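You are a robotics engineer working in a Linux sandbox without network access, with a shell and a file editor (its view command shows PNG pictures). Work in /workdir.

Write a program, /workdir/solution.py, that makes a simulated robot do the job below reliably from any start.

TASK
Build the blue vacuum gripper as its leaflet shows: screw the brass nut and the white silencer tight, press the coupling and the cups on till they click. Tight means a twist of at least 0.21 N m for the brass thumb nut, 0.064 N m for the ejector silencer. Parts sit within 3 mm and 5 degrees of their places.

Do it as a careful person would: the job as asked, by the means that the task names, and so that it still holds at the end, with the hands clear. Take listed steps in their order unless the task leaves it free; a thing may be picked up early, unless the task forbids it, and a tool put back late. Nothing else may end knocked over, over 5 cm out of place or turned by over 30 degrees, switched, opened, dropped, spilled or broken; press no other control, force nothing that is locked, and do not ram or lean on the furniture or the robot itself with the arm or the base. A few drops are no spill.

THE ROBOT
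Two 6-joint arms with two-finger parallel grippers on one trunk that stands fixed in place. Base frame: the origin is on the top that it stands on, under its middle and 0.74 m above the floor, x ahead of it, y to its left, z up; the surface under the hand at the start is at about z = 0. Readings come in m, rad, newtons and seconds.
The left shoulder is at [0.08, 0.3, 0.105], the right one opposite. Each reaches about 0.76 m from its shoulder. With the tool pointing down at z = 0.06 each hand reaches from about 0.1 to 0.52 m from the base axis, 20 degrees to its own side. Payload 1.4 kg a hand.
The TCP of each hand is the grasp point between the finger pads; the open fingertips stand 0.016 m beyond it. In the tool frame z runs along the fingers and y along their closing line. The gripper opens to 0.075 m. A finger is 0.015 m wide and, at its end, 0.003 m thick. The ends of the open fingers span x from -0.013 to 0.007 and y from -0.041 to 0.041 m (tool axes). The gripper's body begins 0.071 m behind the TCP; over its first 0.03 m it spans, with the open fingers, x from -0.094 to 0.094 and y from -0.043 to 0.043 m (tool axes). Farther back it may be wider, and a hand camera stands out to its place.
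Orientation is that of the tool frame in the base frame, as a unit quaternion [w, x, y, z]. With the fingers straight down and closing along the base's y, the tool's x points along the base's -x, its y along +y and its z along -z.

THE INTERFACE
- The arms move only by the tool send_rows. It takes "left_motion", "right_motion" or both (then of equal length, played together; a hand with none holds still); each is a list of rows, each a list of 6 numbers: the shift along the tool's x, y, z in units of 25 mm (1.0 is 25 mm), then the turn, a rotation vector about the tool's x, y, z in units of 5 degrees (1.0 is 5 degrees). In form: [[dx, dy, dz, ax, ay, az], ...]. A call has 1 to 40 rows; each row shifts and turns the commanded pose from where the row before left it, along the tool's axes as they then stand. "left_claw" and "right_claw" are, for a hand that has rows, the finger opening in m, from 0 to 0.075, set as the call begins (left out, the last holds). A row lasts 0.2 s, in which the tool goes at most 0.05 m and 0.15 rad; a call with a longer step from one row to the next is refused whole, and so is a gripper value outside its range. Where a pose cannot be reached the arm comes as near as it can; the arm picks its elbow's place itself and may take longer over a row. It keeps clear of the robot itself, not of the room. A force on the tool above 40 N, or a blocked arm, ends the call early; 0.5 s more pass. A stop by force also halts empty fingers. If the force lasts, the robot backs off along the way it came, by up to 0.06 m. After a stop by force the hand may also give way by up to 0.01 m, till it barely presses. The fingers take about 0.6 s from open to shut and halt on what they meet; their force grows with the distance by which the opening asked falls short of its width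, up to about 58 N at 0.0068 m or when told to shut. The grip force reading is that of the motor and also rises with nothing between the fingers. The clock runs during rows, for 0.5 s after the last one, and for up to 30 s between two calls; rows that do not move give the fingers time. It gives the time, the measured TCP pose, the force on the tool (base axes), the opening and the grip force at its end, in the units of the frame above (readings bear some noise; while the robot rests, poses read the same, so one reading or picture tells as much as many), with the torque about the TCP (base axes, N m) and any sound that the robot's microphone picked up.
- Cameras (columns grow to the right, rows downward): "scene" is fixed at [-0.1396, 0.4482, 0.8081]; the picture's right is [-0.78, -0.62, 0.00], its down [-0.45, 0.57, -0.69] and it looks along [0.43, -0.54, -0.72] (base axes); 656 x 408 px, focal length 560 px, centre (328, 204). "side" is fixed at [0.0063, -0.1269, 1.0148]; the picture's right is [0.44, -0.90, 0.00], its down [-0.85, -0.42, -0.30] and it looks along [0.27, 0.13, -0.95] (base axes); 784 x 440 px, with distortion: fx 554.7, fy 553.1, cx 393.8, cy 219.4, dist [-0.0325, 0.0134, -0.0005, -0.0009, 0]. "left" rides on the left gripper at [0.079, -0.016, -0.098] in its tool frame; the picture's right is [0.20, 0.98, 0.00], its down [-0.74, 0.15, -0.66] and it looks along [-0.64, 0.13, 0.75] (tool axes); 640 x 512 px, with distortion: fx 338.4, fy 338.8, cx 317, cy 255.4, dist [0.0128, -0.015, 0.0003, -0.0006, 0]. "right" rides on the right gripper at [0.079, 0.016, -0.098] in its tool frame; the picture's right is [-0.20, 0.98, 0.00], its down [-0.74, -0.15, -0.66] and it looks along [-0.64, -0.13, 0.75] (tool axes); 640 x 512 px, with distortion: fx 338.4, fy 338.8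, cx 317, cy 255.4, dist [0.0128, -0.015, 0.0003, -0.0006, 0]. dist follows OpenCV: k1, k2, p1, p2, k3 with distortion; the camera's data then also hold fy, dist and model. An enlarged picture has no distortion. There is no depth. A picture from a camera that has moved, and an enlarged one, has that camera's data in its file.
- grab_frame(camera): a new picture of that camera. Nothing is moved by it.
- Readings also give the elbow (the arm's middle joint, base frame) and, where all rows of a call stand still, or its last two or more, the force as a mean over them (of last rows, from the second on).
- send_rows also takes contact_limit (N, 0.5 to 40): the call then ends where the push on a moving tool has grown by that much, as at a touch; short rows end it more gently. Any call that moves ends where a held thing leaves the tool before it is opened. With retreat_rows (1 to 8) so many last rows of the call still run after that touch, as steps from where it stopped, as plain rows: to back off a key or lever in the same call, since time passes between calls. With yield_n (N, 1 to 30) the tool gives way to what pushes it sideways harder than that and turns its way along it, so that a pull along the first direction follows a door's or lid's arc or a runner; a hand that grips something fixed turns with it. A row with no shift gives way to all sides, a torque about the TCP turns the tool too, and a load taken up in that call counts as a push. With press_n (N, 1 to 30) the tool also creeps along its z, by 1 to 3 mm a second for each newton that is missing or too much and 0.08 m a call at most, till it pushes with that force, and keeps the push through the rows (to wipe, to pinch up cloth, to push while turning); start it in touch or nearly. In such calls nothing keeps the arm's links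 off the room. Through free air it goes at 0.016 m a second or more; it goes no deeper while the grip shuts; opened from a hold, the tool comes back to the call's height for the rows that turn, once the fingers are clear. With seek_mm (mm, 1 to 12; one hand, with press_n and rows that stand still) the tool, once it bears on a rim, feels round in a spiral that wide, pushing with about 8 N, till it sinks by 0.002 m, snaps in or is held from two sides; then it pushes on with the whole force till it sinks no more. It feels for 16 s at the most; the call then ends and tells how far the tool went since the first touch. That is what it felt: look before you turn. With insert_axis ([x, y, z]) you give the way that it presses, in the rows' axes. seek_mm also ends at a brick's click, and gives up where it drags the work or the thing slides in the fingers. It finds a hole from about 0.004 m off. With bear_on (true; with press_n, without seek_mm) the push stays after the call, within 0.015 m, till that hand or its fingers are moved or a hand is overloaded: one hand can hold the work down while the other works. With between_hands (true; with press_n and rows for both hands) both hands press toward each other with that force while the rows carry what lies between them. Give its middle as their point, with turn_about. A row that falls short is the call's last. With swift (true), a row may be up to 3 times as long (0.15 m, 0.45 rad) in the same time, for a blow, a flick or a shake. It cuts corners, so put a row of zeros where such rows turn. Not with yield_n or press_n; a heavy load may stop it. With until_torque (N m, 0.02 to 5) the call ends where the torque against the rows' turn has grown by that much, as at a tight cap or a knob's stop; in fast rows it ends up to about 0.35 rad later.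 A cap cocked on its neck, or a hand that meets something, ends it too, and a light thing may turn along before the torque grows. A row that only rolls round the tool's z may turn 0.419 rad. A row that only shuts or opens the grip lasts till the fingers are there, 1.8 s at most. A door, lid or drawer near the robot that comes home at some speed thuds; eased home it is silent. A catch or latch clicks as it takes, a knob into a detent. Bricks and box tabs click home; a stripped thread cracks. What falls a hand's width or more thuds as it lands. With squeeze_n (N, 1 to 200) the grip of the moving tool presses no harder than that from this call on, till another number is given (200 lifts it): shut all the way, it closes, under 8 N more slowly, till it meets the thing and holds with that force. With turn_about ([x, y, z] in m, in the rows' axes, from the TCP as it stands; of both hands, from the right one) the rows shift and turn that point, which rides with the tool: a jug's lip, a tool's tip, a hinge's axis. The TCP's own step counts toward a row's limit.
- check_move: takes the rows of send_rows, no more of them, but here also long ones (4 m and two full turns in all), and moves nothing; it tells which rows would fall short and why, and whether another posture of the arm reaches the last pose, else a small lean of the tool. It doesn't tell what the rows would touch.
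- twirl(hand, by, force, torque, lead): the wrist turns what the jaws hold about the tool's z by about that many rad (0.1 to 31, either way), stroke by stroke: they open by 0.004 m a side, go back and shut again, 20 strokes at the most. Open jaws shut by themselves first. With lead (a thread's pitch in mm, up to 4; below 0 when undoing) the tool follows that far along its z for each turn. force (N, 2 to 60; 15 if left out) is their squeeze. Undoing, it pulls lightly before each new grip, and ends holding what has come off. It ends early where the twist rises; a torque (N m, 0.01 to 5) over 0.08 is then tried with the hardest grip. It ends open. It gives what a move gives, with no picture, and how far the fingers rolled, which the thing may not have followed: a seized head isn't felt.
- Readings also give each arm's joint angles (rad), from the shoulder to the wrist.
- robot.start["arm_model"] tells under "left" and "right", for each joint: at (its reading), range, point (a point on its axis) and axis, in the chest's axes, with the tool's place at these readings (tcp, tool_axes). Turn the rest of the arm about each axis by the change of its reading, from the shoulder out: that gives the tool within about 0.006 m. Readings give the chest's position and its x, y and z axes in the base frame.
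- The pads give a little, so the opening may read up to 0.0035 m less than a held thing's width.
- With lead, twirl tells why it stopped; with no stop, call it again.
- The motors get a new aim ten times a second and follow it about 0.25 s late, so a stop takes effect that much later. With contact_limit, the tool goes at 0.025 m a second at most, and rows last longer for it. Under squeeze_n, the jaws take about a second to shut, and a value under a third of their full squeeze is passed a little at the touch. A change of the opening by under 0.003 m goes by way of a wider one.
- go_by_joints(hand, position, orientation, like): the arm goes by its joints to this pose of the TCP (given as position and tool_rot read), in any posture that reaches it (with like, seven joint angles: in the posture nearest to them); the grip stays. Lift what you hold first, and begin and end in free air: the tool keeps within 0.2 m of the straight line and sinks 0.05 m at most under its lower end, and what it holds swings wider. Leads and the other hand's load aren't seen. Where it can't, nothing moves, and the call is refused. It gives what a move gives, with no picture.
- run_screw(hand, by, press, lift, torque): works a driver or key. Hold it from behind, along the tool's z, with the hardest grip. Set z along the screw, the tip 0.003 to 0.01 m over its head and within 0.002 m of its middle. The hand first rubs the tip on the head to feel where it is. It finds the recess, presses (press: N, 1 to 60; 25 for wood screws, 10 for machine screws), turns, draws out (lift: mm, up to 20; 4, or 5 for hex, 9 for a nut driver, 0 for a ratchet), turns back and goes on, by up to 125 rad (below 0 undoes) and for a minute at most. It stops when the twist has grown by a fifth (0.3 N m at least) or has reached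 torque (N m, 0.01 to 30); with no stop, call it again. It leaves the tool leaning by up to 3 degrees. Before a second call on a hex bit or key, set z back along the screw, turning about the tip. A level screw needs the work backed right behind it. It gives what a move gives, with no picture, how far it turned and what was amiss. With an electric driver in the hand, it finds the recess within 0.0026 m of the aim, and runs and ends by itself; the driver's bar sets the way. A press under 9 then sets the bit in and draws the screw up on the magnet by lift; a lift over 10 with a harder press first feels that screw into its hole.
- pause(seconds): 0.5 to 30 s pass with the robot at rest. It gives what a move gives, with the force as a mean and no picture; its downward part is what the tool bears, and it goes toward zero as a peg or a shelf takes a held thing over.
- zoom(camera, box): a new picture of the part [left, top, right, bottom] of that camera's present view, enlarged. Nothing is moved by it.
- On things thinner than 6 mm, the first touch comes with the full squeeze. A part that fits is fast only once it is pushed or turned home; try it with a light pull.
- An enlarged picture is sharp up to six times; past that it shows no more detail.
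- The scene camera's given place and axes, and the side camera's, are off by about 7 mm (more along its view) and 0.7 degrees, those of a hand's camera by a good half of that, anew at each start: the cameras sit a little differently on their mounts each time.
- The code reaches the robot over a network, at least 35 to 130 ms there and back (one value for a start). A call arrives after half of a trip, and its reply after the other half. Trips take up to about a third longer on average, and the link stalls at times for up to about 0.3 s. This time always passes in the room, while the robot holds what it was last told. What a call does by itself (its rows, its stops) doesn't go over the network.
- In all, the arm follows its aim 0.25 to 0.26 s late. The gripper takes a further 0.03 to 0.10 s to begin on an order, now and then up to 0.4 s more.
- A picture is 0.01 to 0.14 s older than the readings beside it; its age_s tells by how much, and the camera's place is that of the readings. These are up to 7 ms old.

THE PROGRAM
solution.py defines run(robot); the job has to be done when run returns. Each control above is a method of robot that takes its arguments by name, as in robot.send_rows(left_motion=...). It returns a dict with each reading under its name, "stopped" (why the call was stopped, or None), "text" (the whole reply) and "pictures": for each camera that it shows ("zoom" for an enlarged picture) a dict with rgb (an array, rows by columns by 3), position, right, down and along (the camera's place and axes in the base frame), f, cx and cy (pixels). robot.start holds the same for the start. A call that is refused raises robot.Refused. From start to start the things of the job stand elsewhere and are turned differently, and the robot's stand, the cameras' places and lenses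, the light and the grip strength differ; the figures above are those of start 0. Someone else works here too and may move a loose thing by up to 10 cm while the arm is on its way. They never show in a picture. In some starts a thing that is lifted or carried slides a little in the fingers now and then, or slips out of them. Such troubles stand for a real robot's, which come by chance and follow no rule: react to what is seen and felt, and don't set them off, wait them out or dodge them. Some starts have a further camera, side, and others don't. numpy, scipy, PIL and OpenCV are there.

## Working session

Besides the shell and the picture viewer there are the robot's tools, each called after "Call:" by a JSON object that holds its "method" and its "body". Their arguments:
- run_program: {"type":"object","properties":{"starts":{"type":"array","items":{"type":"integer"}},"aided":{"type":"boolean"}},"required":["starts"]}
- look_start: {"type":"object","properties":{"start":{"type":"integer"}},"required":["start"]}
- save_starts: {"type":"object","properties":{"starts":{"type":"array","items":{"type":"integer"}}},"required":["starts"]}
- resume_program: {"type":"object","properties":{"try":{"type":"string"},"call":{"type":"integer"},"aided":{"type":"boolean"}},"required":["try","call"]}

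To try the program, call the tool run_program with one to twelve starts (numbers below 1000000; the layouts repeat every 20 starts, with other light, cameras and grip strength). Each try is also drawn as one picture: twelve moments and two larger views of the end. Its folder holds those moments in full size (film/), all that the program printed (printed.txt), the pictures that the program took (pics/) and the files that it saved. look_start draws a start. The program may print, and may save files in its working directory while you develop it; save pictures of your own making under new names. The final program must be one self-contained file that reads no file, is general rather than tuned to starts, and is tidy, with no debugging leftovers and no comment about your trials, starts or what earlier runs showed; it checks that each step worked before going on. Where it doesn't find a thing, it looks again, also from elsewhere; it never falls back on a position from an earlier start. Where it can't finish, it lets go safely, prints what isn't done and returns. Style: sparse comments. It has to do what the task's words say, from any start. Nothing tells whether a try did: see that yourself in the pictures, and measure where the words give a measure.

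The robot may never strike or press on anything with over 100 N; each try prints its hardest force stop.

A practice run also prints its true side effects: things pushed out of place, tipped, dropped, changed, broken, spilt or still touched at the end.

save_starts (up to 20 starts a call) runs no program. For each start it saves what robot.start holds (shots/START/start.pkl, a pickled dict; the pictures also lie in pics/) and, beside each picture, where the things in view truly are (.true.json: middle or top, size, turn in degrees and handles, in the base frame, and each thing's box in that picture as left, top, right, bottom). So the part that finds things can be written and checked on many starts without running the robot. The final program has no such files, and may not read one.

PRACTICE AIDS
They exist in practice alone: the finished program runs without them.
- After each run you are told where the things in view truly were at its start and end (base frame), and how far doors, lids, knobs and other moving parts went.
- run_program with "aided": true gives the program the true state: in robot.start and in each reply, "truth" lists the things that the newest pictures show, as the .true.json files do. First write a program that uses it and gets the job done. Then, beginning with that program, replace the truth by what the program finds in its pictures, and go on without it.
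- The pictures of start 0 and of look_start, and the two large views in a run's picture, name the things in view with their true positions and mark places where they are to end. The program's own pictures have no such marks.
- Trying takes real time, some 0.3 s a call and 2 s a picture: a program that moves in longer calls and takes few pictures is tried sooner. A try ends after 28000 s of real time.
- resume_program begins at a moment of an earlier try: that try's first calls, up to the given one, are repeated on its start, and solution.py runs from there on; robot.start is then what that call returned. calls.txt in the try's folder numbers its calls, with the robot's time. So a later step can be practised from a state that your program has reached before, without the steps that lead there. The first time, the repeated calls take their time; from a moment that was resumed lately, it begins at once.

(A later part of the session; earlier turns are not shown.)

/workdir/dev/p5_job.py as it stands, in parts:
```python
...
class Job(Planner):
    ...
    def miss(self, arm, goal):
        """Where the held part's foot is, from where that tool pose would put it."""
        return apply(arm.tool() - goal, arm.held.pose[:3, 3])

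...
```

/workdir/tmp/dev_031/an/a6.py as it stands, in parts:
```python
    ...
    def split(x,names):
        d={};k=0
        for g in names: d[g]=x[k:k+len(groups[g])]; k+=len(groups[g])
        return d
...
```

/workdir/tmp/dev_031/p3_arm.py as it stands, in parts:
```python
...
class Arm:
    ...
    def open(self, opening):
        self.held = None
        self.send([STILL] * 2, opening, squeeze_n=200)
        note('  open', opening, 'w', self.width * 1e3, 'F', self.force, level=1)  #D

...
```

```bash
cd /workdir; cp tmp/sol_031.py solution.py; cat dev/p5_job.py
```

```text
# ---------------------------------------------------------------- the parts

class Kind:
    """How a part is handled; lengths are given in mm, angles in degrees."""

    def __init__(self, seats, grip, width, entry, caught, tilt=32, topple=20, clicks=False, twist=0.0, rough=1,
                 wobble=0.5):
        self.seats = frame(np.array(seats) * MM)  # where its foot ends up on the body
        self.grip, self.width = grip * MM, width * MM  # the height on it where the pads close, and its width there
        self.opening = min(self.width + 14 * MM, WIDEST)
        self.entry = entry * MM  # how far over its seat it first meets its mate
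        self.caught = caught * MM  # lower than this, it has found its way in
        self.tilt = tilt * DEG  # how far the hand may lean at the seat
        self.topple = topple * DEG  # how far it may lean when let go on the mat
        self.clicks, self.twist = clicks, twist
        self.rough = rough * MM  # how closely its edges can be fitted
        self.wobble = wobble * DEG  # how far it may lean toward a pad
        self.hold = frame(PAD) @ spun(np.pi, SIDEWAYS) @ frame(-UP * self.grip)  # in an upright hand


PART = {
    'stem': Kind([(x, y, -12) for x, y in SOCKETS], 30, 12, 12, 8.5, tilt=70, topple=5),
    'plate': Kind([(0, 0, 5)], 8.5, 56, 30, 15, topple=0),
    'nut': Kind([(0, 0, 14)], 12, 29.4, 11, 10, tilt=4, twist=0.21, rough=2.5),
    'silencer': Kind([(0, -PORT_Y, 3)], 19, 17.2, 8, 6.2, tilt=4, twist=0.064),
    'coupling': Kind([(0, PORT_Y, 3)], 13, 17, 10, 8.9, clicks=True),
    'cup': Kind([(x, y, 27) for x, y in SOCKETS], 19, 26, 8, 5, clicks=True, wobble=3),
}
HOVER = 7 * MM
LEAD = 1.25 * MM / (2 * np.pi)
TILTS = np.array([0, 10, 20, -10, 30, -20, 37, -30, -37, -43, 43]) * DEG
ASKEW = [(frame(), 0)] + [(pose, 3) for sign in (1, -1)
                          for pose in (frame([sign * 3.5 * MM, 0, 0]), spun(sign * 10 * DEG, AHEAD))]
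SPIRAL = [0.68 * np.sqrt(k) * np.array([np.cos(2.4 * k), np.sin(2.4 * k)]) for k in range(22)]
PECKS = [[(0, 0), (0, 0), (1.2, 0), (-1.2, 0)], SPIRAL[:8], SPIRAL[8:15], SPIRAL[15:]]  # mm, with a look between


def endwise(hold):
    return abs(hold[1, 2]) > 0.85


def span(name, hold):
    """How wide a part is between the pads."""
    return SHAPES[name].height if endwise(hold) else PART[name].width


def centred(name, hold):
    """The pose in the hand that the closing pads leave a part in."""
    middle = SHAPES[name].centre if endwise(hold) else UP * PART[name].grip
    if name == 'plate':
        turn = swing(hold[:3, 0], SIDEWAYS * np.sign(hold[1, 0])) @ hold[:3, :3]
    else:
        axis, level = (SIDEWAYS * np.sign(hold[1, 2]), AHEAD) if endwise(hold) else (unit(hold[:3, 2] * [1, 0, 1]), SIDEWAYS)
        turn = np.c_[cross(level, axis), level, axis]
    return frame(apply(hold, middle) * [1, 0, 1], turn) @ frame(-middle)


def backward(tools):
    """The way back along the fingers that rises by one unit."""
    return tools[..., :3, 2] / tools[..., 2:3, 2]


def on_mat(name, poses, place):
    """The poses shifted so that the part touches the mat with its middle over the place."""
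    middle, low = apply(poses, SHAPES[name].centre), apply(poses, SHAPES[name].corners)[..., 2].min(-1)
    return shifted(poses, (place - middle) * [1, 1, 0] - np.multiply.outer(low, UP))


@dataclass
class Plan:
    cost: float
    arm: Arm
    grasp: np.ndarray
    rise: float
    opening: float
    hold: np.ndarray
    release: np.ndarray = None  # where the part is let go on the mat, if it can't go straight to a seat
    rest: np.ndarray = None  # and how it then lies


class Planner(Bench):
    """Chooses arms, grips and ways of setting parts down."""

    def __init__(self, robot):
        super().__init__(robot)
        self.setbacks = 0
        self.barred = []  # plans whose grip the arm could not get to

    def rate(self, arm, tools, rise, opening, but=None, way=UP, least=1.5 * MM):
        """The cost of working at each tool pose, coming from that far above; setbacks shuffle the costs."""
        cost = np.full(len(tools), np.inf)
        q = arm.joints_for(shifted(tools[:, None], np.array([[0], [0.5], [1]]) * rise * way[..., None, :]), margin=0.04)
        ok = np.flatnonzero(reachable(q).all(1))
        if len(ok):
            gap = arm.gaps(q[ok], self.obstacles(arm, but), opening).min(1)
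            spare = np.minimum(q[ok] - arm.limits[:, 0], arm.limits[:, 1] - q[ok]).min((1, 2))
            cost[ok] = np.where(gap > least, 12 * MM / gap.clip(MM, 14 * MM) + 0.15 * q[ok, 0, 5] ** 2
                                + 0.1 / spare.clip(0.04, 0.2), np.inf)
        return cost + (np.pi - lean(tools)) / (20 * DEG) + self.dice.uniform(0, self.setbacks, len(tools))

    def grips(self, thing, point, yaws, opening, extra=0.0):
        """For each tilt, arm and row of yaws, the best way of taking a part at a point; plain grips come first."""
        point = apply(thing.pose, point)
        ground = max(apply(thing.pose, thing.shape.corners)[:, 2].min(), 0)
        for (askew, penalty), tilt in product(ASKEW, TILTS):
            tools = hand_pose(point, yaws, tilt) @ askew @ frame(-PAD)
            tips, shut = (apply(tools[0, 0], np.vstack(both_fingers(finger_section(0), width)))[:, 2].min()
                          for width in (opening, 0))
            higher = max(ground + 1.5 * MM - tips, 0)
            if shut + higher > point[2] - 2 * MM:
                continue
            tools, rise = shifted(tools, UP * higher), thing.top + 10 * MM - tips - higher
            for arm in self.arms:
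                flat = np.concatenate(tools)
                costs = self.rate(arm, flat, rise, opening, thing, backward(flat)).reshape(yaws.shape)
                costs += 3 * max(norm(point - arm.points[0]) - 0.3, 0) + penalty + extra
                for plan in self.barred:
                    if plan.arm is arm:
                        costs[norm(difference(tools, plan.grasp) * np.repeat([15, 1], 3)) < 0.3] = np.inf
                for cost, tool in zip(costs.min(1), tools[range(len(tools)), costs.argmin(1)]):
                    if np.isfinite(cost):
                        yield Plan(cost, arm, tool, rise, opening, centred(thing.name, inverse(tool) @ thing.pose))

    def grasps(self, thing):
        """The ways of taking a part. One that lies hemmed in is taken by its ends, or turned by the closing pads."""
        kind, length = PART[thing.name], thing.shape.height
        if thing.name == 'plate':
            yaws = heading(thing.pose) + np.array([[-90], [90]]) * DEG
            return (plan for off in (0, 14, -14, 28, -28)
                    for plan in self.grips(thing, [0, off * MM, kind.grip], yaws, kind.opening, abs(off) / 3))
        if attitude(thing.pose) != 1:
            return self.grips(thing, UP * kind.grip, np.arange(-180, 180, 15)[None] * DEG, kind.opening)
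        along, plans = np.arctan2(*thing.pose[1::-1, 2]) + np.array([[0], [np.pi]]), []
        for height, slants, opening, extra in ((kind.grip, [0], kind.opening, 0),
                                               (kind.grip, [-20, -10, 10, 20], kind.opening + 7 * MM, 1),
                                               (length / 2, [85, 90, 95], length + 14 * MM, 2),
                                               (kind.grip, [-44, -36, -28, 28, 36, 44], kind.opening + 20 * MM, 5)):
            plans += self.grips(thing, UP * height, along + np.array(slants) * DEG, opening, extra)
            if any(plan.cost < 8 for plan in plans):
                break
        return plans

    def free_seats(self, name):
        taken = [thing.pose for thing in self.fitted if thing.name == name]
        return [seat for seat in PART[name].seats if all(flat_distance(seat, pose) > 10 * MM for pose in taken)]

    def stroke(self, arm, name, hold):
        """The cost and the spins of the longest free clockwise turn of a part on its thread."""
        kind, spins = PART[name], -np.arange(0, 720, 8) * DEG
        tools = self.body @ kind.seats[0] @ spun(spins[:45]) @ inverse(hold)
        cost = np.tile(self.rate(arm, tools, kind.entry + HOVER, kind.opening), 2)
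        options = [(cost[k:k + count].mean() + 40 / count, spins[k:k + count])
                   for k in range(45) for count in range(9, 27, 2)]
        return min(options, key=lambda option: option[0])

    def placing(self, arm, name, hold, seats=None):
        """The cost of fitting a part that is held so, and its pose on the body for that."""
        kind = PART[name]
        if np.pi - lean(hold) > kind.tilt:
            return np.inf, None
        if kind.twist:
            cost, spins = self.stroke(arm, name, hold)
            return cost, kind.seats[0] @ spun(spins[0])
        spins = spun(np.arange(0, 360, 180 if name == 'plate' else 15) * DEG)
        seats = np.concatenate([seat @ spins for seat in seats or self.free_seats(name)])
        cost = self.rate(arm, self.body @ seats @ inverse(hold), kind.entry + HOVER, kind.width + 8 * MM)
        return cost.min(), seats[cost.argmin()]

    def direct(self, thing):
        """The best plan that takes a part straight to a seat, or None."""
        best = None
        for plan in self.grasps(thing):
            if best is not None and best.cost < 3.5 + (np.pi - lean(plan.grasp)) / (10 * DEG):
                break
            plan.cost += self.placing(plan.arm, thing.name, plan.hold)[0]
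            if plan.cost < (np.inf if best is None else best.cost):
                best = plan
        return best

    def spots(self, thing, near):
        """Free places on the mat for a part, well apart, the nearest first."""
        need, chosen = thing.shape.reach + 20 * MM, []
        free = self.room(self.places, [other for other in self.loose if other is not thing]) > need
        places = self.places[free]
        unsure = (norm(places[:, None] - self.places) < need) @ self.doubt.clip(0, 1)
        for place in places[np.argsort(norm(places - near) + 0.05 * unsure)]:
            if all(norm(place - other) > 0.055 for other in chosen):
                chosen.append(place)
        return chosen[:14]

    def landings(self, thing, plan, place, wanted):
        """The ways of setting a part down at a place in one of the wanted attitudes, the cheapest first."""
        kind = PART[thing.name]
        leans = np.unique(lean(RESTS[thing.name]).round(3))
        rests, slack, yaws = grid(np.unique(np.r_[leans, -leans]), np.unique(np.linspace(-1, 1, 5) * kind.topple),
                                  np.arange(0, 360, 15) * DEG)
        release, rest = (on_mat(thing.name, spun(yaws) @ spun(a, SIDEWAYS), place) for a in (rests + slack, rests))
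        tools = release @ inverse(plan.hold)
        ok = np.flatnonzero(np.isin(attitude(rest), wanted) & (lean(tools) > 125 * DEG))
        if not len(ok):
            return []
        cost = self.rate(plan.arm, tools[ok], 15 * MM, span(thing.name, plan.hold) + 9 * MM, thing)
        cost += np.abs(slack[ok]) / (5 * DEG)
        return [replace(plan, cost=plan.cost + cost[k], release=release[ok[k]], rest=rest[ok[k]])
                for k in np.argsort(cost) if np.isfinite(cost[k])]

    def relays(self, thing, wanted):
        """For each free spot, the ways of moving a part there, the cheapest first."""
        plans = list(self.grasps(thing))
        if wanted == attitude(thing.pose):
            plans = sorted(plans, key=lambda plan: plan.cost)[:3]
        for place in self.spots(thing, self.body[:3, 3] - [0.11, 0, 0]) if plans else []:
            yield sorted((way for plan in plans for way in self.landings(thing, plan, place, wanted)),
                         key=lambda way: way.cost)

    def righting(self, thing):
        """A plan that brings a fallen part a quarter turn nearer to upright, or None."""
        if attitude(thing.pose):
            return next((ways[0] for ways in self.relays(thing, attitude(thing.pose) - 1) if ways), None)

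    def shifting(self, thing):
        """A plan that moves a part to where more can be done with it, or None."""
        index, tries = self.loose.index(thing), 0
        try:
            for ways in self.relays(thing, attitude(thing.pose)):
                for way in ways[:24:4] if attitude(thing.pose) == 1 else ways[:1]:
                    moved = self.loose[index] = thing.at(way.rest)
                    if self.direct(moved) or self.righting(moved):
                        return way
                    self.loose[index], tries = thing, tries + 1
                if tries > 16:
                    return None
        finally:
            self.loose[index] = thing

    def choose(self, name):
        """The next part of that kind to take, and the plan for it."""
        things = [thing for thing in self.loose if thing.name == name]
        things.sort(key=lambda thing: (attitude(thing.pose), flat_distance(thing.pose, self.body)))
        for method in (self.direct, self.righting, self.shifting):
            for thing in things:
                plan = method(thing)
                if plan is not None:
                    note('PLAN', name, method.__name__, thing.middle, plan.arm.side, round(plan.cost, 1), 'tilt', round(180 - lean(plan.grasp) / DEG), None if plan.rest is None else plan.rest[:3, 3])  #D
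                    return thing, plan
        for thing in things:
            self.loose.remove(thing)
            self.suspect(thing.middle, 0.04)
        raise Trouble(f'no hand can take the {name}')


# ---------------------------------------------------------------- the job

class Job(Planner):

    # -- taking a part

    def refine(self, arm, thing):
        """Fits a resting part in an enlarged picture; false if it isn't there."""
        view = arm.look(thing.middle, 2 * thing.shape.reach + 0.025)
        others = arm.fingers() + [other for other in self.fixtures() + self.loose if other is not thing]
        round_, rough = thing.name != 'plate' and attitude(thing.pose) != 1, PART[thing.name].rough
        spread = (5 * MM, 5 * MM, 2 * MM, 0.7 * DEG, 0.7 * DEG, 1e-4 if round_ else 8 * DEG)
        centre, fits = frame(thing.shape.centre), []
        for yaw in (0,) if round_ else (0, 7, -7):
            for flip in (0,) if thing.name == 'plate' else (0, 1):
                pose = thing.pose @ centre @ spun(flip * np.pi, SIDEWAYS)
                guess = thing.at(nudged(pose, np.r_[0, 0, 0, UP * yaw * DEG]) @ inverse(centre))
                fit = fit_pose([view], [guess], others, 7 * MM, spread, max(rough, (1.5 if round_ else 3) * MM))
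                fit = fit_pose([view], [thing.at(fit.pose)], others, 0, spread, rough)
                fits.append((fit.support - 0.1 * flip, fit))
            worth, fit = max(fits, key=lambda result: result[0])
            if worth > 0.7:
                break
        show(view, 'part', [thing.at(fit.pose)], others, f'{fit.support:.2f}')  #D
        note('part', thing.name, [round(float(f.support), 2) for _, f in fits], fit.count, fit.pose[:3, 3], difference(fit.pose, thing.pose) * 1e3)  #D
< truncated lines 279-367 >
...ed)
                if ways:
                    return self.set_down(arm, ways[0])
        raise Trouble(f'there is no place for the {arm.held.name}')

    def let_go(self, arm):
        """The last resort: lowers the held part onto whatever is under it."""
        if arm.held:
            q = arm.joints_for(shifted(arm.tool(), np.outer(np.arange(0, -0.3, -3 * MM), UP)), arm.q, margin=0.003)
            gaps = arm.gaps(np.nan_to_num(q), self.obstacles(arm), arm.width, arm.held)
            count = np.argmin(np.r_[reachable(q) & (gaps > min(gaps[0], 3 * MM) - MM), False])
            arm.follow(q[max(count - 1, 0) % 3:max(count, 1):3], touching=True)
            self.release(arm)

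    # -- fitting a part

    def miss(self, arm, goal):
        """Where the held part's foot is, from where that tool pose would put it."""
        return apply(arm.tool() - goal, arm.held.pose[:3, 3])

    def sight_seat(self, arm, seat):
        """Looks at the held part and the body together; gives the tool pose that seats the part."""
        name = arm.held.name
        view = arm.look() if name == 'plate' else arm.look(apply(self.body @ seat, UP * PART[name].entry), 0.115)
        self.see_held(arm, view)
        target = self.body @ seat
        if self.sight_body(arm, view, [arm.held.at(arm.tool() @ arm.held.pose)]) is not None:
            arm.calibrate(self.body)
            seen = arm.camera() @ arm.sightings[-1][1] @ seat
            note('seen-nominal', (seen - target)[:3, 3])  #D
            target = shifted(target, (seen - target)[:3, 3] / 2)
        note('align', name, difference(arm.tool() @ arm.held.pose, target) * 1e3)  #D
        return target @ inverse(arm.held.pose)

    def engage(self, arm, goal, pecks):
        """Sets the held part down lightly around its mate until it sinks in; gives the goal as felt, or None."""
        kind = PART[arm.held.name]
        level, ahead = kind.entry, unit(cross(goal[:3, 1], UP))
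        for a, b in pecks:
            offset = (a * ahead + b * cross(UP, ahead)) * MM
            for _ in range(4):
                over, under = (shifted(goal, offset + UP * z) for z in (level + 3 * MM, max(level - 9 * MM, 0)))
                arm.ease(steps(arm.tool(), over, 2) + [over] * 2 + steps(over, under, 6) + [under] * 2, (2.0, 0.9),
                         touching=True)
                miss = self.miss(arm, goal)
                note('peck', arm.held.name, offset, 'miss', miss, 'F', arm.force * 1.0, arm.heard)  #D
                if miss[2] < kind.caught and norm((miss - offset / 2)[:2]) < 4 * MM:
                    return shifted(goal, (miss + offset) * [0.3, 0.3, 0])
                if miss[2] > level - 4 * MM:
                    break
                level = miss[2]
            arm.correct(0.6 * (miss - offset) * [1, 1, 0])

    def press(self, arm, goal):
        """Pushes the part that has found its way in, harder and harder, until it is home."""
        kind = PART[arm.held.name]
        count = int(max(self.miss(arm, goal)[2], 0) / (3 * MM)) + 1
        path = steps(arm.tool(), goal, count) + [goal] * 3
        for force in (6, 11, 15, 19, 24, 29) if kind.clicks else (3, 6, 9):
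            arm.ease(path, (1.6, 0.7), np.linspace(force - 3, force, len(path)), touching=True)
            path, miss = [goal] * 4, self.miss(arm, goal)
            note('press', force, miss, 'F', arm.force * 1.0, arm.heard)  #D
            if miss[2] < 2 * MM and (not kind.clicks or 'snap' in arm.heard or 'click' in arm.heard):
                return True
            if norm(miss[:2]) > 3.5 * MM or force > 10 and miss[2] > kind.caught - 1.8 * MM:
                return False
        return miss[2] < 1 * MM and self.started is not None  # it may have clicked before this grip

    def seat_of(self, thing):
        return frame([*thing.pose[:2, 3], PART[thing.name].seats[0, 2, 3]], thing.pose[:3, :3])

    def height(self):
        return self.started.pose[2, 3] - self.seat_of(self.started)[2, 3]

    def set_height(self, height):
        self.started.pose = shifted(self.seat_of(self.started), UP * max(height, 0))

    def inspect(self, arm):
        """Looks how high the started part stands over its seat; gives how sure that is."""
        thing, kind = self.started, PART[self.started.name]
        view = arm.look(apply(self.body, thing.middle), 0.16 if thing.name == 'plate' else 0.11)
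        seen = self.sight_body(arm, view, placed([thing], self.body))
        if seen is not None:
            arm.calibrate(self.body)
        spread, fits = (0.6 * MM, 0.6 * MM, 5 * MM, 1.5 * DEG, 1.5 * DEG, DEG), []
        for body in (self.body,) if seen is None else (seen, self.body):
            others = arm.fingers() + placed(BODY[:1] + self.fitted, body)
            for rise in np.array([0, 2, -2, 4.5]) * MM:
                guess = thing.at(body @ shifted(thing.pose, UP * rise))
                fit = fit_pose([view], [guess], others, 0, spread, max(kind.rough, 1.5 * MM))
                fits.append((fit.support + 0.1 * (rise == 0), fit, (inverse(body @ self.seat_of(thing)) @ fit.pose)[2, 3]))
            if fits[0][1].support > 0.65:
                break
        _, fit, height = max(fits, key=lambda result: result[0])
        show(view, 'fitted', [thing.at(fit.pose)], others, f'{fit.support:.2f}')  #D
        note('INSPECT', thing.name, np.array([f[1].support for f in fits]), fit.count, 'height', height * 1e3, 'was', self.height() * 1e3)  #D
        if fit.support < 0.45:
            return fit_pose([view], placed([thing], self.body), others, 4 * MM, (2 * MM, DEG), kind.rough).support - 0.1
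        self.set_height(height)
        return fit.support

    def verify(self, arm):
        """Makes sure that the started part is still on its mate."""
        thing, support = self.started, self.inspect(arm)
        if support < 0.45:
            arm.lift(0.012, opening=WIDEST, wait=2)
            support = max(support, self.inspect(arm))
        if support < 0.3:
            self.started = None
            self.suspect(self.body[:3, 3], 0.15)
            raise Trouble(f'the {thing.name} did not stay in its place')
        if self.height() > PART[thing.name].caught + 1.5 * MM:
            self.abandon(f'the {thing.name} has not gone in')

    def abandon(self, reason):
        """Counts the started part as loose again."""
        self.loose += placed([self.started], self.body)
        self.started = None
        raise Trouble(reason)

    def accept(self):
        if self.height() > 2.5 * MM:
            raise Trouble(f'the {self.started.name} is not home')
        self.set_height(0)
        self.fitted.append(self.started)
        self.started, self.setbacks, self.barred = None, 0, []

    def fit(self, arm):
        name, kind = arm.held.name, PART[arm.held.name]
        cost, seat = self.placing(arm, name, arm.held.pose)
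        if not np.isfinite(cost):
            raise Trouble(f'the {name} cannot be fitted as it is held')
        over = shifted(self.body @ seat @ inverse(arm.held.pose), UP * (kind.entry + HOVER))
        self.travel(arm, arm.joints_for(over))
        goal, arm.heard = self.sight_seat(arm, seat), ''
        for pecks in PECKS:
            over = shifted(goal, UP * (kind.entry + 4 * MM))
            arm.ease(steps(arm.tool(), over, 4) + [over] * 5)
            goal = self.sight_seat(arm, seat)
            felt = self.engage(arm, goal, pecks)
            if felt is not None and (kind.twist or self.press(arm, felt)):
                self.started = arm.held.at(shifted(seat, UP * max(self.miss(arm, felt)[2], 0)))
                return self.finish(arm)
        arm.lift(kind.entry + HOVER)
        raise Trouble(f'the {name} would not go into its place')

    def finish(self, arm):
        if PART[self.started.name].twist:
            self.screw(arm)
            arm.lift(0.03)
        else:
            self.release(arm)
        self.verify(arm)
        self.accept()

    def resume(self):
        """Takes hold of the started part anew and brings it home."""
        thing, kind = self.started, PART[self.started.name]
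        options = [(*self.placing(arm, thing.name, kind.hold, [self.seat_of(thing)]), arm) for arm in self.arms]
        cost, seat, arm = min(options, key=lambda option: option[0])
        if not np.isfinite(cost):
            raise Trouble(f'no hand can get at the {thing.name}')
        thing.pose, goal = shifted(seat, UP * self.height()), self.body @ seat @ inverse(kind.hold)
        self.travel(arm, arm.joints_for(shifted(goal, UP * (kind.entry + HOVER))), kind.opening)
        self.verify(arm)
        arm.move(shifted(goal, UP * self.height()), opening=kind.opening)
        arm.settle(shifted(goal, UP * self.height()), 1.5 * MM)
        arm.held, arm.heard = thing.at(kind.hold), ''
        if not kind.twist:
            arm.shut(28)
            if not self.holds(arm) or not self.press(arm, goal):
                raise Trouble(f'the {thing.name} would not go home')
        self.finish(arm)

    # -- screwing

    def turn(self, arm, hold, spins, pitch=0.0, **options):
        """Turns the hand about the started part, sinking with it by that much for each rad."""
        heights = np.maximum(self.height() + (spins - spins[0]) * pitch, 0)
        seats = self.seat_of(self.started) @ frame(np.outer(heights, UP)) @ spun(spins)
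        self.set_height(heights[-1])
        arm.follow(arm.path(self.body @ seats[1:] @ inverse(hold), near=False), wait=1, **options)

    def wind(self, arm, spins, push, need):
        """Makes one stroke, in short steps near the seat; true once the twist has twice been what is needed."""
        done, firm, least = 0, 0, 4
        while done < len(spins) - 1 and firm < 2:
            count = max(int((self.height() - 1.5 * MM) / LEAD / -spins[1]), least)
            self.turn(arm, arm.held.pose, spins[done:done + count + 1], LEAD, push=push, touching=True)
            done, firm = done + count, firm + (arm.twist() > need)
            least = 1 if arm.twist() > need else 2 if arm.twist() > 0.4 * need + 0.03 else 4
            note('wind', done, 'h', self.height() * 1e3, 'twist', arm.twist(), 'of', need, 'M', arm.moment * 1e3, 'F', arm.force * 10, 'e', (arm.aim - arm.motor) * 1e3, 'w', arm.width * 1e3, arm.reply[arm.side + '_finger_force'], arm.heard)  #D
            if not self.holds(arm):
                return False
        return firm == 2

    def screw(self, arm):
        """Screws the started part down, with a grip that slips at a twist well over the one it needs."""
        name, kind = self.started.name, PART[self.started.name]
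        spins = -np.arange(25) * 8 * DEG
        tools = self.body @ self.seat_of(self.started) @ spun(spins) @ inverse(arm.held.pose)
        free = np.isfinite(self.rate(arm, tools, kind.entry, kind.opening))
        spins = spins[:max(np.argmin(np.r_[free, False]) - 1, 0) // 2 * 2 + 1]
        if len(spins) < 7:
            raise Trouble(f'there is no room to turn the {name}')
        note('span', spins[-1] / DEG, 'height', self.height() * 1e3)  #D
        squeeze, margin, start = 7.5 * kind.twist / kind.width, 1.6, self.height()
        for stroke in range(int(1.5 * kind.entry / LEAD / -spins[-1])):
            arm.shut(squeeze)
            if not self.holds(arm):
                raise Trouble(f'the fingers missed the {name}')
            seated, tight = self.height() < 0.1 * MM, False
            try:
                tight = self.wind(arm, spins, 2.0 * (self.height() > start - 1.5 * MM), margin * kind.twist + 0.02)
            except Trouble as trouble:
                note('SLIP', trouble)  #D
                if 'left the tool' not in str(trouble):
                    raise
            arm.open(kind.opening)
            if tight:
                return
            if seated:
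                squeeze, margin = min(1.2 * squeeze, 2 * 7.5 * kind.twist / kind.width), max(margin - 0.1, 1.15)
            here = np.argmin(norm(difference(tools[:len(spins)], arm.tool())[:, 3:]))
            self.turn(arm, kind.hold, np.r_[spins[here], spins[:here:2][::-1], 0], swift=True)
            if stroke % 2 == 0 or self.height() < 1.5 * MM:
                self.inspect(arm)
            if -spins[-1] * stroke * LEAD > 2.5 * MM and self.height() > max(start - 1 * MM, 3 * MM):
                self.abandon(f'the thread of the {name} does not take')
            arm.held = self.started.at(kind.hold)
        raise Trouble(f'the {name} would not come tight')

    # -- the whole

    def missing(self, name):
        return len(self.free_seats(name)) - sum(thing.name == name for thing in self.loose)

    def advance(self, name):
        """Fits one part of that kind, or moves it to where it can be fitted from."""
        mark(self, name)  #D
        if self.started:
            return self.resume()
        if not self.survey(lambda: self.missing(name) <= 0, 0.3) and self.missing(name) == len(self.free_seats(name)):
            self.doubt[:], self.setbacks = 1, self.setbacks + 1
            raise Trouble(f'the {name} was not found')
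        thing, plan = self.choose(name)
        self.pick(thing, plan)
        if plan.release is None:
            self.fit(plan.arm)
        else:
            self.set_down(plan.arm, plan)

    def recover(self):
        """Leaves both hands empty."""
        for arm in self.arms:
            if self.started and arm.held:
                self.release(arm)
            elif self.holds(arm):
                self.put_away(arm)
            elif arm.held is not None:
                self.suspect(arm.tool()[:3, 3] * [1, 1, 0], 0.1)
                arm.open(PART[arm.held.name].opening)

    def complete(self, name):
        reason = 'it was moved about in vain'
        for _ in range(10 + 4 * len(PART[name].seats)):
            try:
                self.recover()
                self.advance(name)
            except Trouble as trouble:
                note('TROUBLE', trouble)  #D
                reason, self.setbacks = trouble, self.setbacks + 0.5
            if not self.free_seats(name):
                return
            if self.setbacks > 4:
                break
        raise Trouble(reason)

    def build(self):
        self.start()
        self.survey(lambda: all(self.missing(name) <= 0 for name in PART), 2.0)
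        for name in PART:
            self.complete(name)

    def leave(self):
        last = [partial(step, arm) for step in (self.let_go, self.park) for arm in self.arms]
        for step in [self.recover] * 2 + last:
            try:
                step()
            except Trouble as trouble:
                print(f'While clearing up: {trouble}.')


def run(robot):
    job = Job(robot)
    try:
        job.build()
    except Trouble as trouble:
        print(f'Stopped: {trouble}.')
    job.leave()
    left = [f'{len(job.free_seats(name))} x {name}' for name in PART if job.free_seats(name)]
    print('Not fitted: ' + ', '.join(left) + '.' if left else 'The gripper is built.')
```

```bash
cd /workdir; for s in 0 2 4; do echo == $s; grep -E "MODE|peck|stir|Trouble|trouble" runs/032_start$s/log.txt | cut -c1-170; done | head -120
```

```text
== 0
[85 #37] MODE 2 stem right
[98 #44] peck stem [0. 0. 0.]mm miss [ 1.2  1.9 11.4]mm dip 0.899 again 0 
[101 #45] peck stem [2.4 3.8 0. ]mm miss [ 2.4  4.5 11.3]mm dip 0.0707 again 1 
[104 #46] peck stem [0. 0. 0.]mm miss [ 0.4  0.3 11.3]mm dip 0.0646 again 0 
[107 #47] peck stem [1.  0.6 0. ]mm miss [ 1.1  0.6 11.4]mm dip -0.00885 again 0 
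[110 #48] peck stem [-1.  -0.6  0. ]mm miss [-0.  -1.5  5. ]mm dip 6.39 again 0 
[143 #64] MODE 0 stem left
[158 #71] peck stem [ 0. -0.  0.]mm miss [ 1.2  0.3 11.8]mm dip 0.469 again 0 
[161 #72] stir 0 stem left dip 0.469 miss [ 1.3  0.6 11.5]mm caught False
[164 #73] peck stem [ 0. -0.  0.]mm miss [-1.4 -0.7 11.7]mm dip 0.0881 again 0 
[166 #74] stir 0 stem left dip 0.0881 miss [-1.4 -0.7 11.6]mm caught False
[170 #75] peck stem [-1.  -0.6  0. ]mm miss [-1.9 -0.5 11.7]mm dip 0.102 again 0 
[172 #76] stir 0 stem left dip 0.102 miss [-0.8 -0.  11.8]mm caught False
[175 #77] peck stem [1.  0.6 0. ]mm miss [ 0.3 -1.  11.8]mm dip 0.0357 again 0 
[178 #78] stir 0 stem left dip 0.0357 miss [ 0.5 -0.8 11.7]mm caught False
[184 #81] peck stem [ 0. -0.  0.]mm miss [ 1.2 -1.2 12. ]mm dip -0.207 again 0 
[186 #82] stir 0 stem left dip -0.207 miss [ 1.1 -1.5 11.8]mm caught False
[189 #83] peck stem [ 0.7 -0.2  0. ]mm miss [ 1.5 -0.7 11.7]mm dip 0.35 again 0 
[192 #84] stir 0 stem left dip 0.35 miss [ 1.6 -0.8 11.6]mm caught False
[195 #85] peck stem [-0.5  0.8  0. ]mm miss [-0.5 -0.3 12. ]mm dip 0.0759 again 0 
[198 #86] stir 0 stem left dip 0.0759 miss [-0.6 -0.4 11.9]mm caught False
[200 #87] peck stem [-0.2 -1.2  0. ]mm miss [-0.5 -0.6 11.9]mm dip 0.12 again 0 
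[203 #88] stir 0 stem left dip 0.12 miss [ 0.1 -0.  12. ]mm caught False
[206 #89] peck stem [ 1.   0.9 -0. ]mm miss [ 0.9  0.6 11.9]mm dip 0.17 again 0 
[209 #90] stir 0 stem left dip 0.17 miss [ 0.9  0.4 12. ]mm caught False
[212 #91] peck stem [-1.5  0.1  0. ]mm miss [-1.1  1.7 12. ]mm dip -0.00055 again 0 
[214 #92] stir 0 stem left dip -0.00055 miss [-0.8  1.9 12.1]mm caught False
[217 #93] peck stem [ 1.2 -1.2  0. ]mm miss [ 0.1 -1.8 11.9]mm dip 0.0908 again 0 
[220 #94] stir 0 stem left dip 0.0908 miss [ 0.7 -1.4 12.1]mm caught False
[223 #95] peck stem [-0.1  1.8 -0. ]mm miss [-0.3  1.6 12.2]mm dip -0.188 again 0 
[225 #96] stir 0 stem left dip -0.188 miss [ 0.1  2.  12. ]mm caught False
[232 #99] peck stem [-1.2 -1.5  0. ]mm miss [-0.1 -2.4 12.1]mm dip 0.155 again 0 
[234 #100] stir 0 stem left dip 0.155 miss [ 0.3 -2.6 12. ]mm caught False
[237 #101] peck stem [2.  0.3 0. ]mm miss [ 2.3 -1.  11.9]mm dip 0.313 again 0 
[240 #102] stir 0 stem left dip 0.313 miss [ 2.4 -1.1 11.9]mm caught False
[243 #103] peck stem [-1.8  1.2  0. ]mm miss [-2.5  1.1 12.2]mm dip 0.0539 again 0 
[245 #104] stir 0 stem left dip 0.0539 miss [-2.4  1.2 12.1]mm caught False
[248 #105] peck stem [ 0.5 -2.2  0. ]mm miss [-0.2 -3.2 11.9]mm dip 0.316 again 0 
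[251 #106] stir 0 stem left dip 0.316 miss [ 0.5 -2.7 12.3]mm caught False
[254 #107] peck stem [ 1.2  2.  -0. ]mm miss [ 1.   1.7 11.9]mm dip 0.32 again 0 
[256 #108] stir 0 stem left dip 0.32 miss [ 1.2  1.7 11.9]mm caught False
[259 #109] peck stem [-2.3 -0.7  0. ]mm miss [-2.  -0.8 12.1]mm dip 0.115 again 0 
[262 #110] stir 0 stem left dip 0.115 miss [-1.1 -0.1 12.1]mm caught False
[265 #111] peck stem [ 2.3 -1.1  0. ]mm miss [ 1.6 -1.5 12. ]mm dip 0.249 again 0 
[268 #112] stir 0 stem left dip 0.249 miss [ 2.  -0.8 12. ]mm caught False
[274 #115] peck stem [-1.   2.4 -0. ]mm miss [ 0.2  1.7 12.1]mm dip 0.131 again 0 
[276 #116] stir 0 stem left dip 0.131 miss [ 0.1  1.2 12. ]mm caught False
[279 #117] peck stem [-0.9 -2.6  0. ]mm miss [-0.9 -2.6 11.8]mm dip 0.412 again 0 
[282 #118] stir 0 stem left dip 0.412 miss [-0.  -2.  11.8]mm caught False
[285 #119] peck stem [2.5 1.3 0. ]mm miss [ 1.6  0.3 11.8]mm dip 0.466 again 0 
[288 #120] stir 0 stem left dip 0.466 miss [ 1.8  0.2 11.8]mm caught False
[290 #121] peck stem [-2.8  0.8  0. ]mm miss [-3.1  1.7 11.9]mm dip 0.363 again 0 
[293 #122] stir 0 stem left dip 0.363 miss [-2.4  2.1 12. ]mm caught False
[296 #123] peck stem [ 1.6 -2.5  0. ]mm miss [ 2.4 -4.8 11.8]mm dip 0.446 again 0 
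[299 #124] stir 0 stem left dip 0.446 miss [ 2.5 -4.9 11.8]mm caught False
[302 #125] peck stem [ 0.5  3.  -0. ]mm miss [-0.7  1.9 12. ]mm dip 0.22 again 0 
[304 #126] stir 0 stem left dip 0.22 miss [-0.9  2.1 12. ]mm caught False
[307 #127] peck stem [-2.5 -1.9  0. ]mm miss [-2.1  0.8 11.8]mm dip 0.394 again 0 
[310 #128] stir 0 stem left dip 0.394 miss [-2.3  0.4 11.9]mm caught False
[352 #147] MODE 0 stem right
[365 #154] peck stem [0. 0. 0.]mm miss [-0.   1.2 11.6]mm dip 0.74 again 0 
[367 #155] stir 0 stem right dip 0.74 miss [ 0.2  1.  11.5]mm caught False
[370 #156] peck stem [0. 0. 0.]mm miss [ 0.8 -0.  11.6]mm dip -0.0379 again 0 
[373 #157] stir 0 stem right dip -0.0379 miss [ 0.8 -0.5 11.6]mm caught False
[376 #158] peck stem [1.2 0.3 0. ]mm miss [ 0.8 -0.3 11.6]mm dip 0.0334 again 0 
[378 #159] stir 0 stem right dip 0.0334 miss [ 1.1 -0.5 11.5]mm caught False
[381 #160] peck stem [-1.2 -0.3  0. ]mm miss [-1.6 -0.5  2.4]mm dip 9.2 again 0 
[409 #176] MODE 0 stem left
[425 #183] peck stem [ 0. -0.  0.]mm miss [ 1.4 -0.4  4.9]mm dip 7.45 again 0 
[448 #197] MODE 1 stem left
[462 #204] peck stem [0. 0. 0.]mm miss [1.1 1.3 3.6]mm dip 8.65 again 0 
[487 #218] MODE 2 cup right
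[502 #225] peck cup [0. 0. 0.]mm miss [0.1 1.4 7.6]mm dip 0.697 again 0 
[505 #226] peck cup [0. 0. 0.]mm miss [0.4 1.  7.5]mm dip 0.0911 again 0 
[508 #227] peck cup [1.  0.6 0. ]mm miss [-0.3 -1.5  2.3]mm dip 5.34 again 0 
[533 #243] MODE 0 cup right
[549 #250] peck cup [0. 0. 0.]mm miss [-0.3  0.8  7.7]mm dip 0.592 again 0 
[552 #251] stir 0 cup right dip 0.592 miss [-0.2  1.   7.8]mm caught False
[555 #252] peck cup [0. 0. 0.]mm miss [0.8 0.5 7.7]mm dip 0.0146 again 0 
[557 #253] stir 0 cup right dip 0.0146 miss [0.7 0.9 7.8]mm caught False
[560 #254] peck cup [ 1.2 -0.3  0. ]mm miss [ 0.3 -0.2  7.6]mm dip 0.119 again 0 
[563 #255] stir 0 cup right dip 0.119 miss [0.1 0.2 7.5]mm caught False
[566 #256] peck cup [-1.2  0.3  0. ]mm miss [-0.5 -0.7  6.5]mm dip 1.2 again 0 
[568 #257] stir 0 cup right dip 1.2 miss [-0.7 -1.2  4. ]mm caught True
[590 #271] MODE 0 cup right
[602 #278] peck cup [-0.  0.  0.]mm miss [1.3 1.7 8.1]mm dip 0.166 again 0 
[605 #279] stir 0 cup right dip 0.166 miss [1.4 1.7 8.1]mm caught False
[608 #280] peck cup [-0.  0.  0.]mm miss [ 1.7 -0.2  8.1]mm dip 0.0183 again 0 
[610 #281] stir 0 cup right dip 0.0183 miss [2.  0.1 8.1]mm caught False
[614 #282] peck cup [-1.   0.6  0. ]mm miss [-2.2  0.7  1.6]mm dip 6.51 again 0 
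[639 #297] MODE 2 cup right
[652 #304] peck cup [0. 0. 0.]mm miss [-2.   0.2  1.6]mm dip 6.68 again 0 
[673 #319] MODE 2 coupling right
[697 #326] peck coupling [0. 0. 0.]mm miss [0.9 1.9 7.5]mm dip 2.75 again 0 
== 2
[116 #47] MODE 1 stem right
[130 #54] peck stem [0. 0. 0.]mm miss [-0.7  0.6  5. ]mm dip 7.34 again 0 
[161 #69] MODE 0 stem left
[175 #76] peck stem [ 0. -0.  0.]mm miss [ 1.2 -2.   8.5]mm dip 3.79 again 0 
[178 #77] stir 0 stem left dip 3.79 miss [ 0.9 -1.6  5.7]mm caught True
[209 #92] MODE 0 stem right
[223 #99] peck stem [0. 0. 0.]mm miss [1.4 1.6 6.6]mm dip 5.74 again 0 
[257 #115] MODE 0 stem left
[274 #122] peck stem [0. 0. 0.]mm miss [ 0.8 -1.6  2.1]mm dip 10.2 again 0 
[305 #137] MODE 2 cup right
[318 #144] peck cup [0. 0. 0.]mm miss [-0.2  1.4  7.2]mm dip 1.14 again 0 
[322 #145] peck cup [-0.3  2.9  0. ]mm miss [-0.   4.3  7.3]mm dip -0.0935 again 1 
[325 #146] peck cup [0. 0. 0.]mm miss [-0.4  0.7  7.1]mm dip 0.112 again 0 
[328 #147] peck cup [ 1.2 -0.   0. ]mm miss [2.4 0.5 7.3]mm dip -0.0249 again 0 
[331 #148] peck cup [-1.2  0.   0. ]mm miss [-1.4  0.   5.8]mm dip 1.49 again 0 
[334 #149] peck cup [-1.8 -0.4  0. ]mm miss [-0.9 -1.3  3.9]mm dip 3.37 again 1 
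[355 #163] MODE 0 cup right
[368 #170] peck cup [-0.  0.  0.]mm miss [ 0.4 -0.3  8.2]mm dip 0.0998 again 0 
[371 #171] stir 0 cup right dip 0.0998 miss [ 0.7 -0.3  8.2]mm caught False
[374 #172] peck cup [-0.  0.  0.]mm miss [0.1 2.2 7.2]mm dip 0.951 again 0 
[377 #173] stir 0 cup right dip 0.951 miss [-0.6  1.4  3.2]mm caught True
[407 #189] MODE 1 cup left
[419 #195] peck cup [0. 0. 0.]mm miss [1.9 0.6 5.9]mm dip 2.36 again 0 
[422 #196] stir 1 cup left dip 2.36 miss [0.9 0.1 2. ]mm caught True
```

```bash
cd /workdir; cat > dev/an/stir.py <<'E'
import re,glob,numpy as np,collections
rows=[];per=collections.defaultdict(list)
for f in sorted(glob.glob('runs/032_*/log.txt')):
    mode=None;n=0;last=None
    for l in open(f):
        m=re.search(r'MODE (\d) (\w+)',l)
        if m:
            if mode is not None: per[(name,mode)].append(n)
            mode,name=int(m[1]),m[2];n=0;continue
        m=re.search(r'peck (\w+) \[(.*?)\]mm miss \[(.*?)\]mm dip (\S+) again (\d)',l)
        if m:
            n+=1; miss=np.array(m[3].split(),float); dip=float(m[4]); again=int(m[5])
            if again and last: rows.append((2,name,last,miss[2]<{'stem':8.5,'cup':5,'coupling':8.9}[name]))
            last=dip
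        m=re.search(r'stir (\d) (\w+) \w+ dip (\S+) miss \[(.*?)\]mm caught (\w+)',l)
        if m: rows.append((int(m[1]),m[2],float(m[3]),m[5]=='True'))
    per[(name,mode)].append(n)
for name in('stem','cup','coupling'):
  for mode in range(3):
    print(name,mode,'pecks',per[(name,mode)],end=' | ')
    for lo,hi in((-9,0.5),(0.5,0.9),(0.9,1.5),(1.5,9)):
        r=[x[3] for x in rows if x[0]==mode and x[1]==name and lo<=x[2]<hi]
        print(f'{lo}..{hi}: {sum(r)}/{len(r)}',end='  ')
    print()
E
python dev/an/stir.py; python dev/an/pecks.py 031 | tail -20
```

```text
stem 0 pecks [26, 4, 1, 6, 1, 1, 1, 2, 3, 5, 1, 8, 1] | -9..0.5: 0/45  0.5..0.9: 0/2  0.9..1.5: 0/1  1.5..9: 1/1  
stem 1 pecks [1, 1, 1, 1, 1, 4, 1, 1, 1, 7, 3, 6, 1] | -9..0.5: 1/10  0.5..0.9: 0/4  0.9..1.5: 0/2  1.5..9: 2/3  
stem 2 pecks [5, 5, 6, 4, 5, 2, 1] | -9..0.5: 0/0  0.5..0.9: 0/3  0.9..1.5: 0/0  1.5..9: 0/0  
cup 0 pecks [4, 3, 1, 1, 2, 5, 1, 4, 3, 2] | -9..0.5: 1/12  0.5..0.9: 0/3  0.9..1.5: 3/5  1.5..9: 1/1  
cup 1 pecks [1, 1, 1, 1, 8, 1, 2, 3, 2, 4] | -9..0.5: 0/8  0.5..0.9: 2/6  0.9..1.5: 0/2  1.5..9: 3/3  
cup 2 pecks [3, 1, 6, 7, 1, 5, 3, 1, 1, 4, 10, 5] | -9..0.5: 0/0  0.5..0.9: 0/2  0.9..1.5: 3/8  1.5..9: 0/4  
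coupling 0 pecks [1, 1, 1] | -9..0.5: 0/0  0.5..0.9: 0/0  0.9..1.5: 0/0  1.5..9: 0/0  
coupling 1 pecks [1, 1, 1] | -9..0.5: 0/0  0.5..0.9: 0/0  0.9..1.5: 0/0  1.5..9: 0/0  
coupling 2 pecks [1, 1] | -9..0.5: 0/0  0.5..0.9: 0/0  0.9..1.5: 0/0  1.5..9: 0/0  
stem right 33 pecks [25  5  3] last mean [0.3 0.3 5.6] sd [0.5 0.6 1.2]
stem left 15 pecks [9 4 0 2] last mean [-0.2 -0.   3.8] sd [0.8 0.8 2.4]
plate right 12 pecks [0 1 7 1 2 1] last mean [-0.2 -0.5 11.6] sd [0.5 0.8 1.7]
nut right 12 pecks [7 3 0 1 0 0 1] last mean [0.4 0.  7.3] sd [0.7 0.8 0.7]
silencer right 12 pecks [12] last mean [0.4 0.5 3.3] sd [0.5 0.5 0.6]
coupling right 11 pecks [11] last mean [0.6 0.  6.4] sd [0.6 0.6 0.5]
coupling left 1 pecks [1] last mean [0.3 0.  7.6] sd [0. 0. 0.]
cup right 43 pecks [35  5  1  0  1  0  0  0  1] last mean [0.2 0.1 2.1] sd [0.4 0.5 1.2]
cup left 5 pecks [2 0 0 1 0 0 0 0 2] last mean [ 0.2 -0.4  3.4] sd [1.3 0.9 0.7]
031_start137 plate right axis 0 n 6 [-0.2 -1.3 13.2] [-0.7  0.6  0.5]
031_start138 nut right axis 1 n 7 [2.2 0.9 9. ] None
031_start140 plate right axis 0 n 5 [-0.8 -1.2 10.2] [-0.8  0.1  0.7]
031_start140 cup right axis 0 n 5 [ 0.3 -0.9  3.7] [-0.  -1.2 -0.8]
031_start141 plate right axis -1 n 5 [-0.5 -1.9 14.4] [-0.7  0.4  0.3]
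031_start142 cup right axis -29 n 22 [ 0.8 -0.1  2.1] [ 1.8 -1.1 -1.2]
031_start143 cup left axis 9 n 22 [ 2.4 -0.2  2.1] [-1.   0.3 -0. ]
031_start145 cup left axis -1 n 13 [-0.2 -2.1  3.8] [-0.6 -1.6 -0.4]
```

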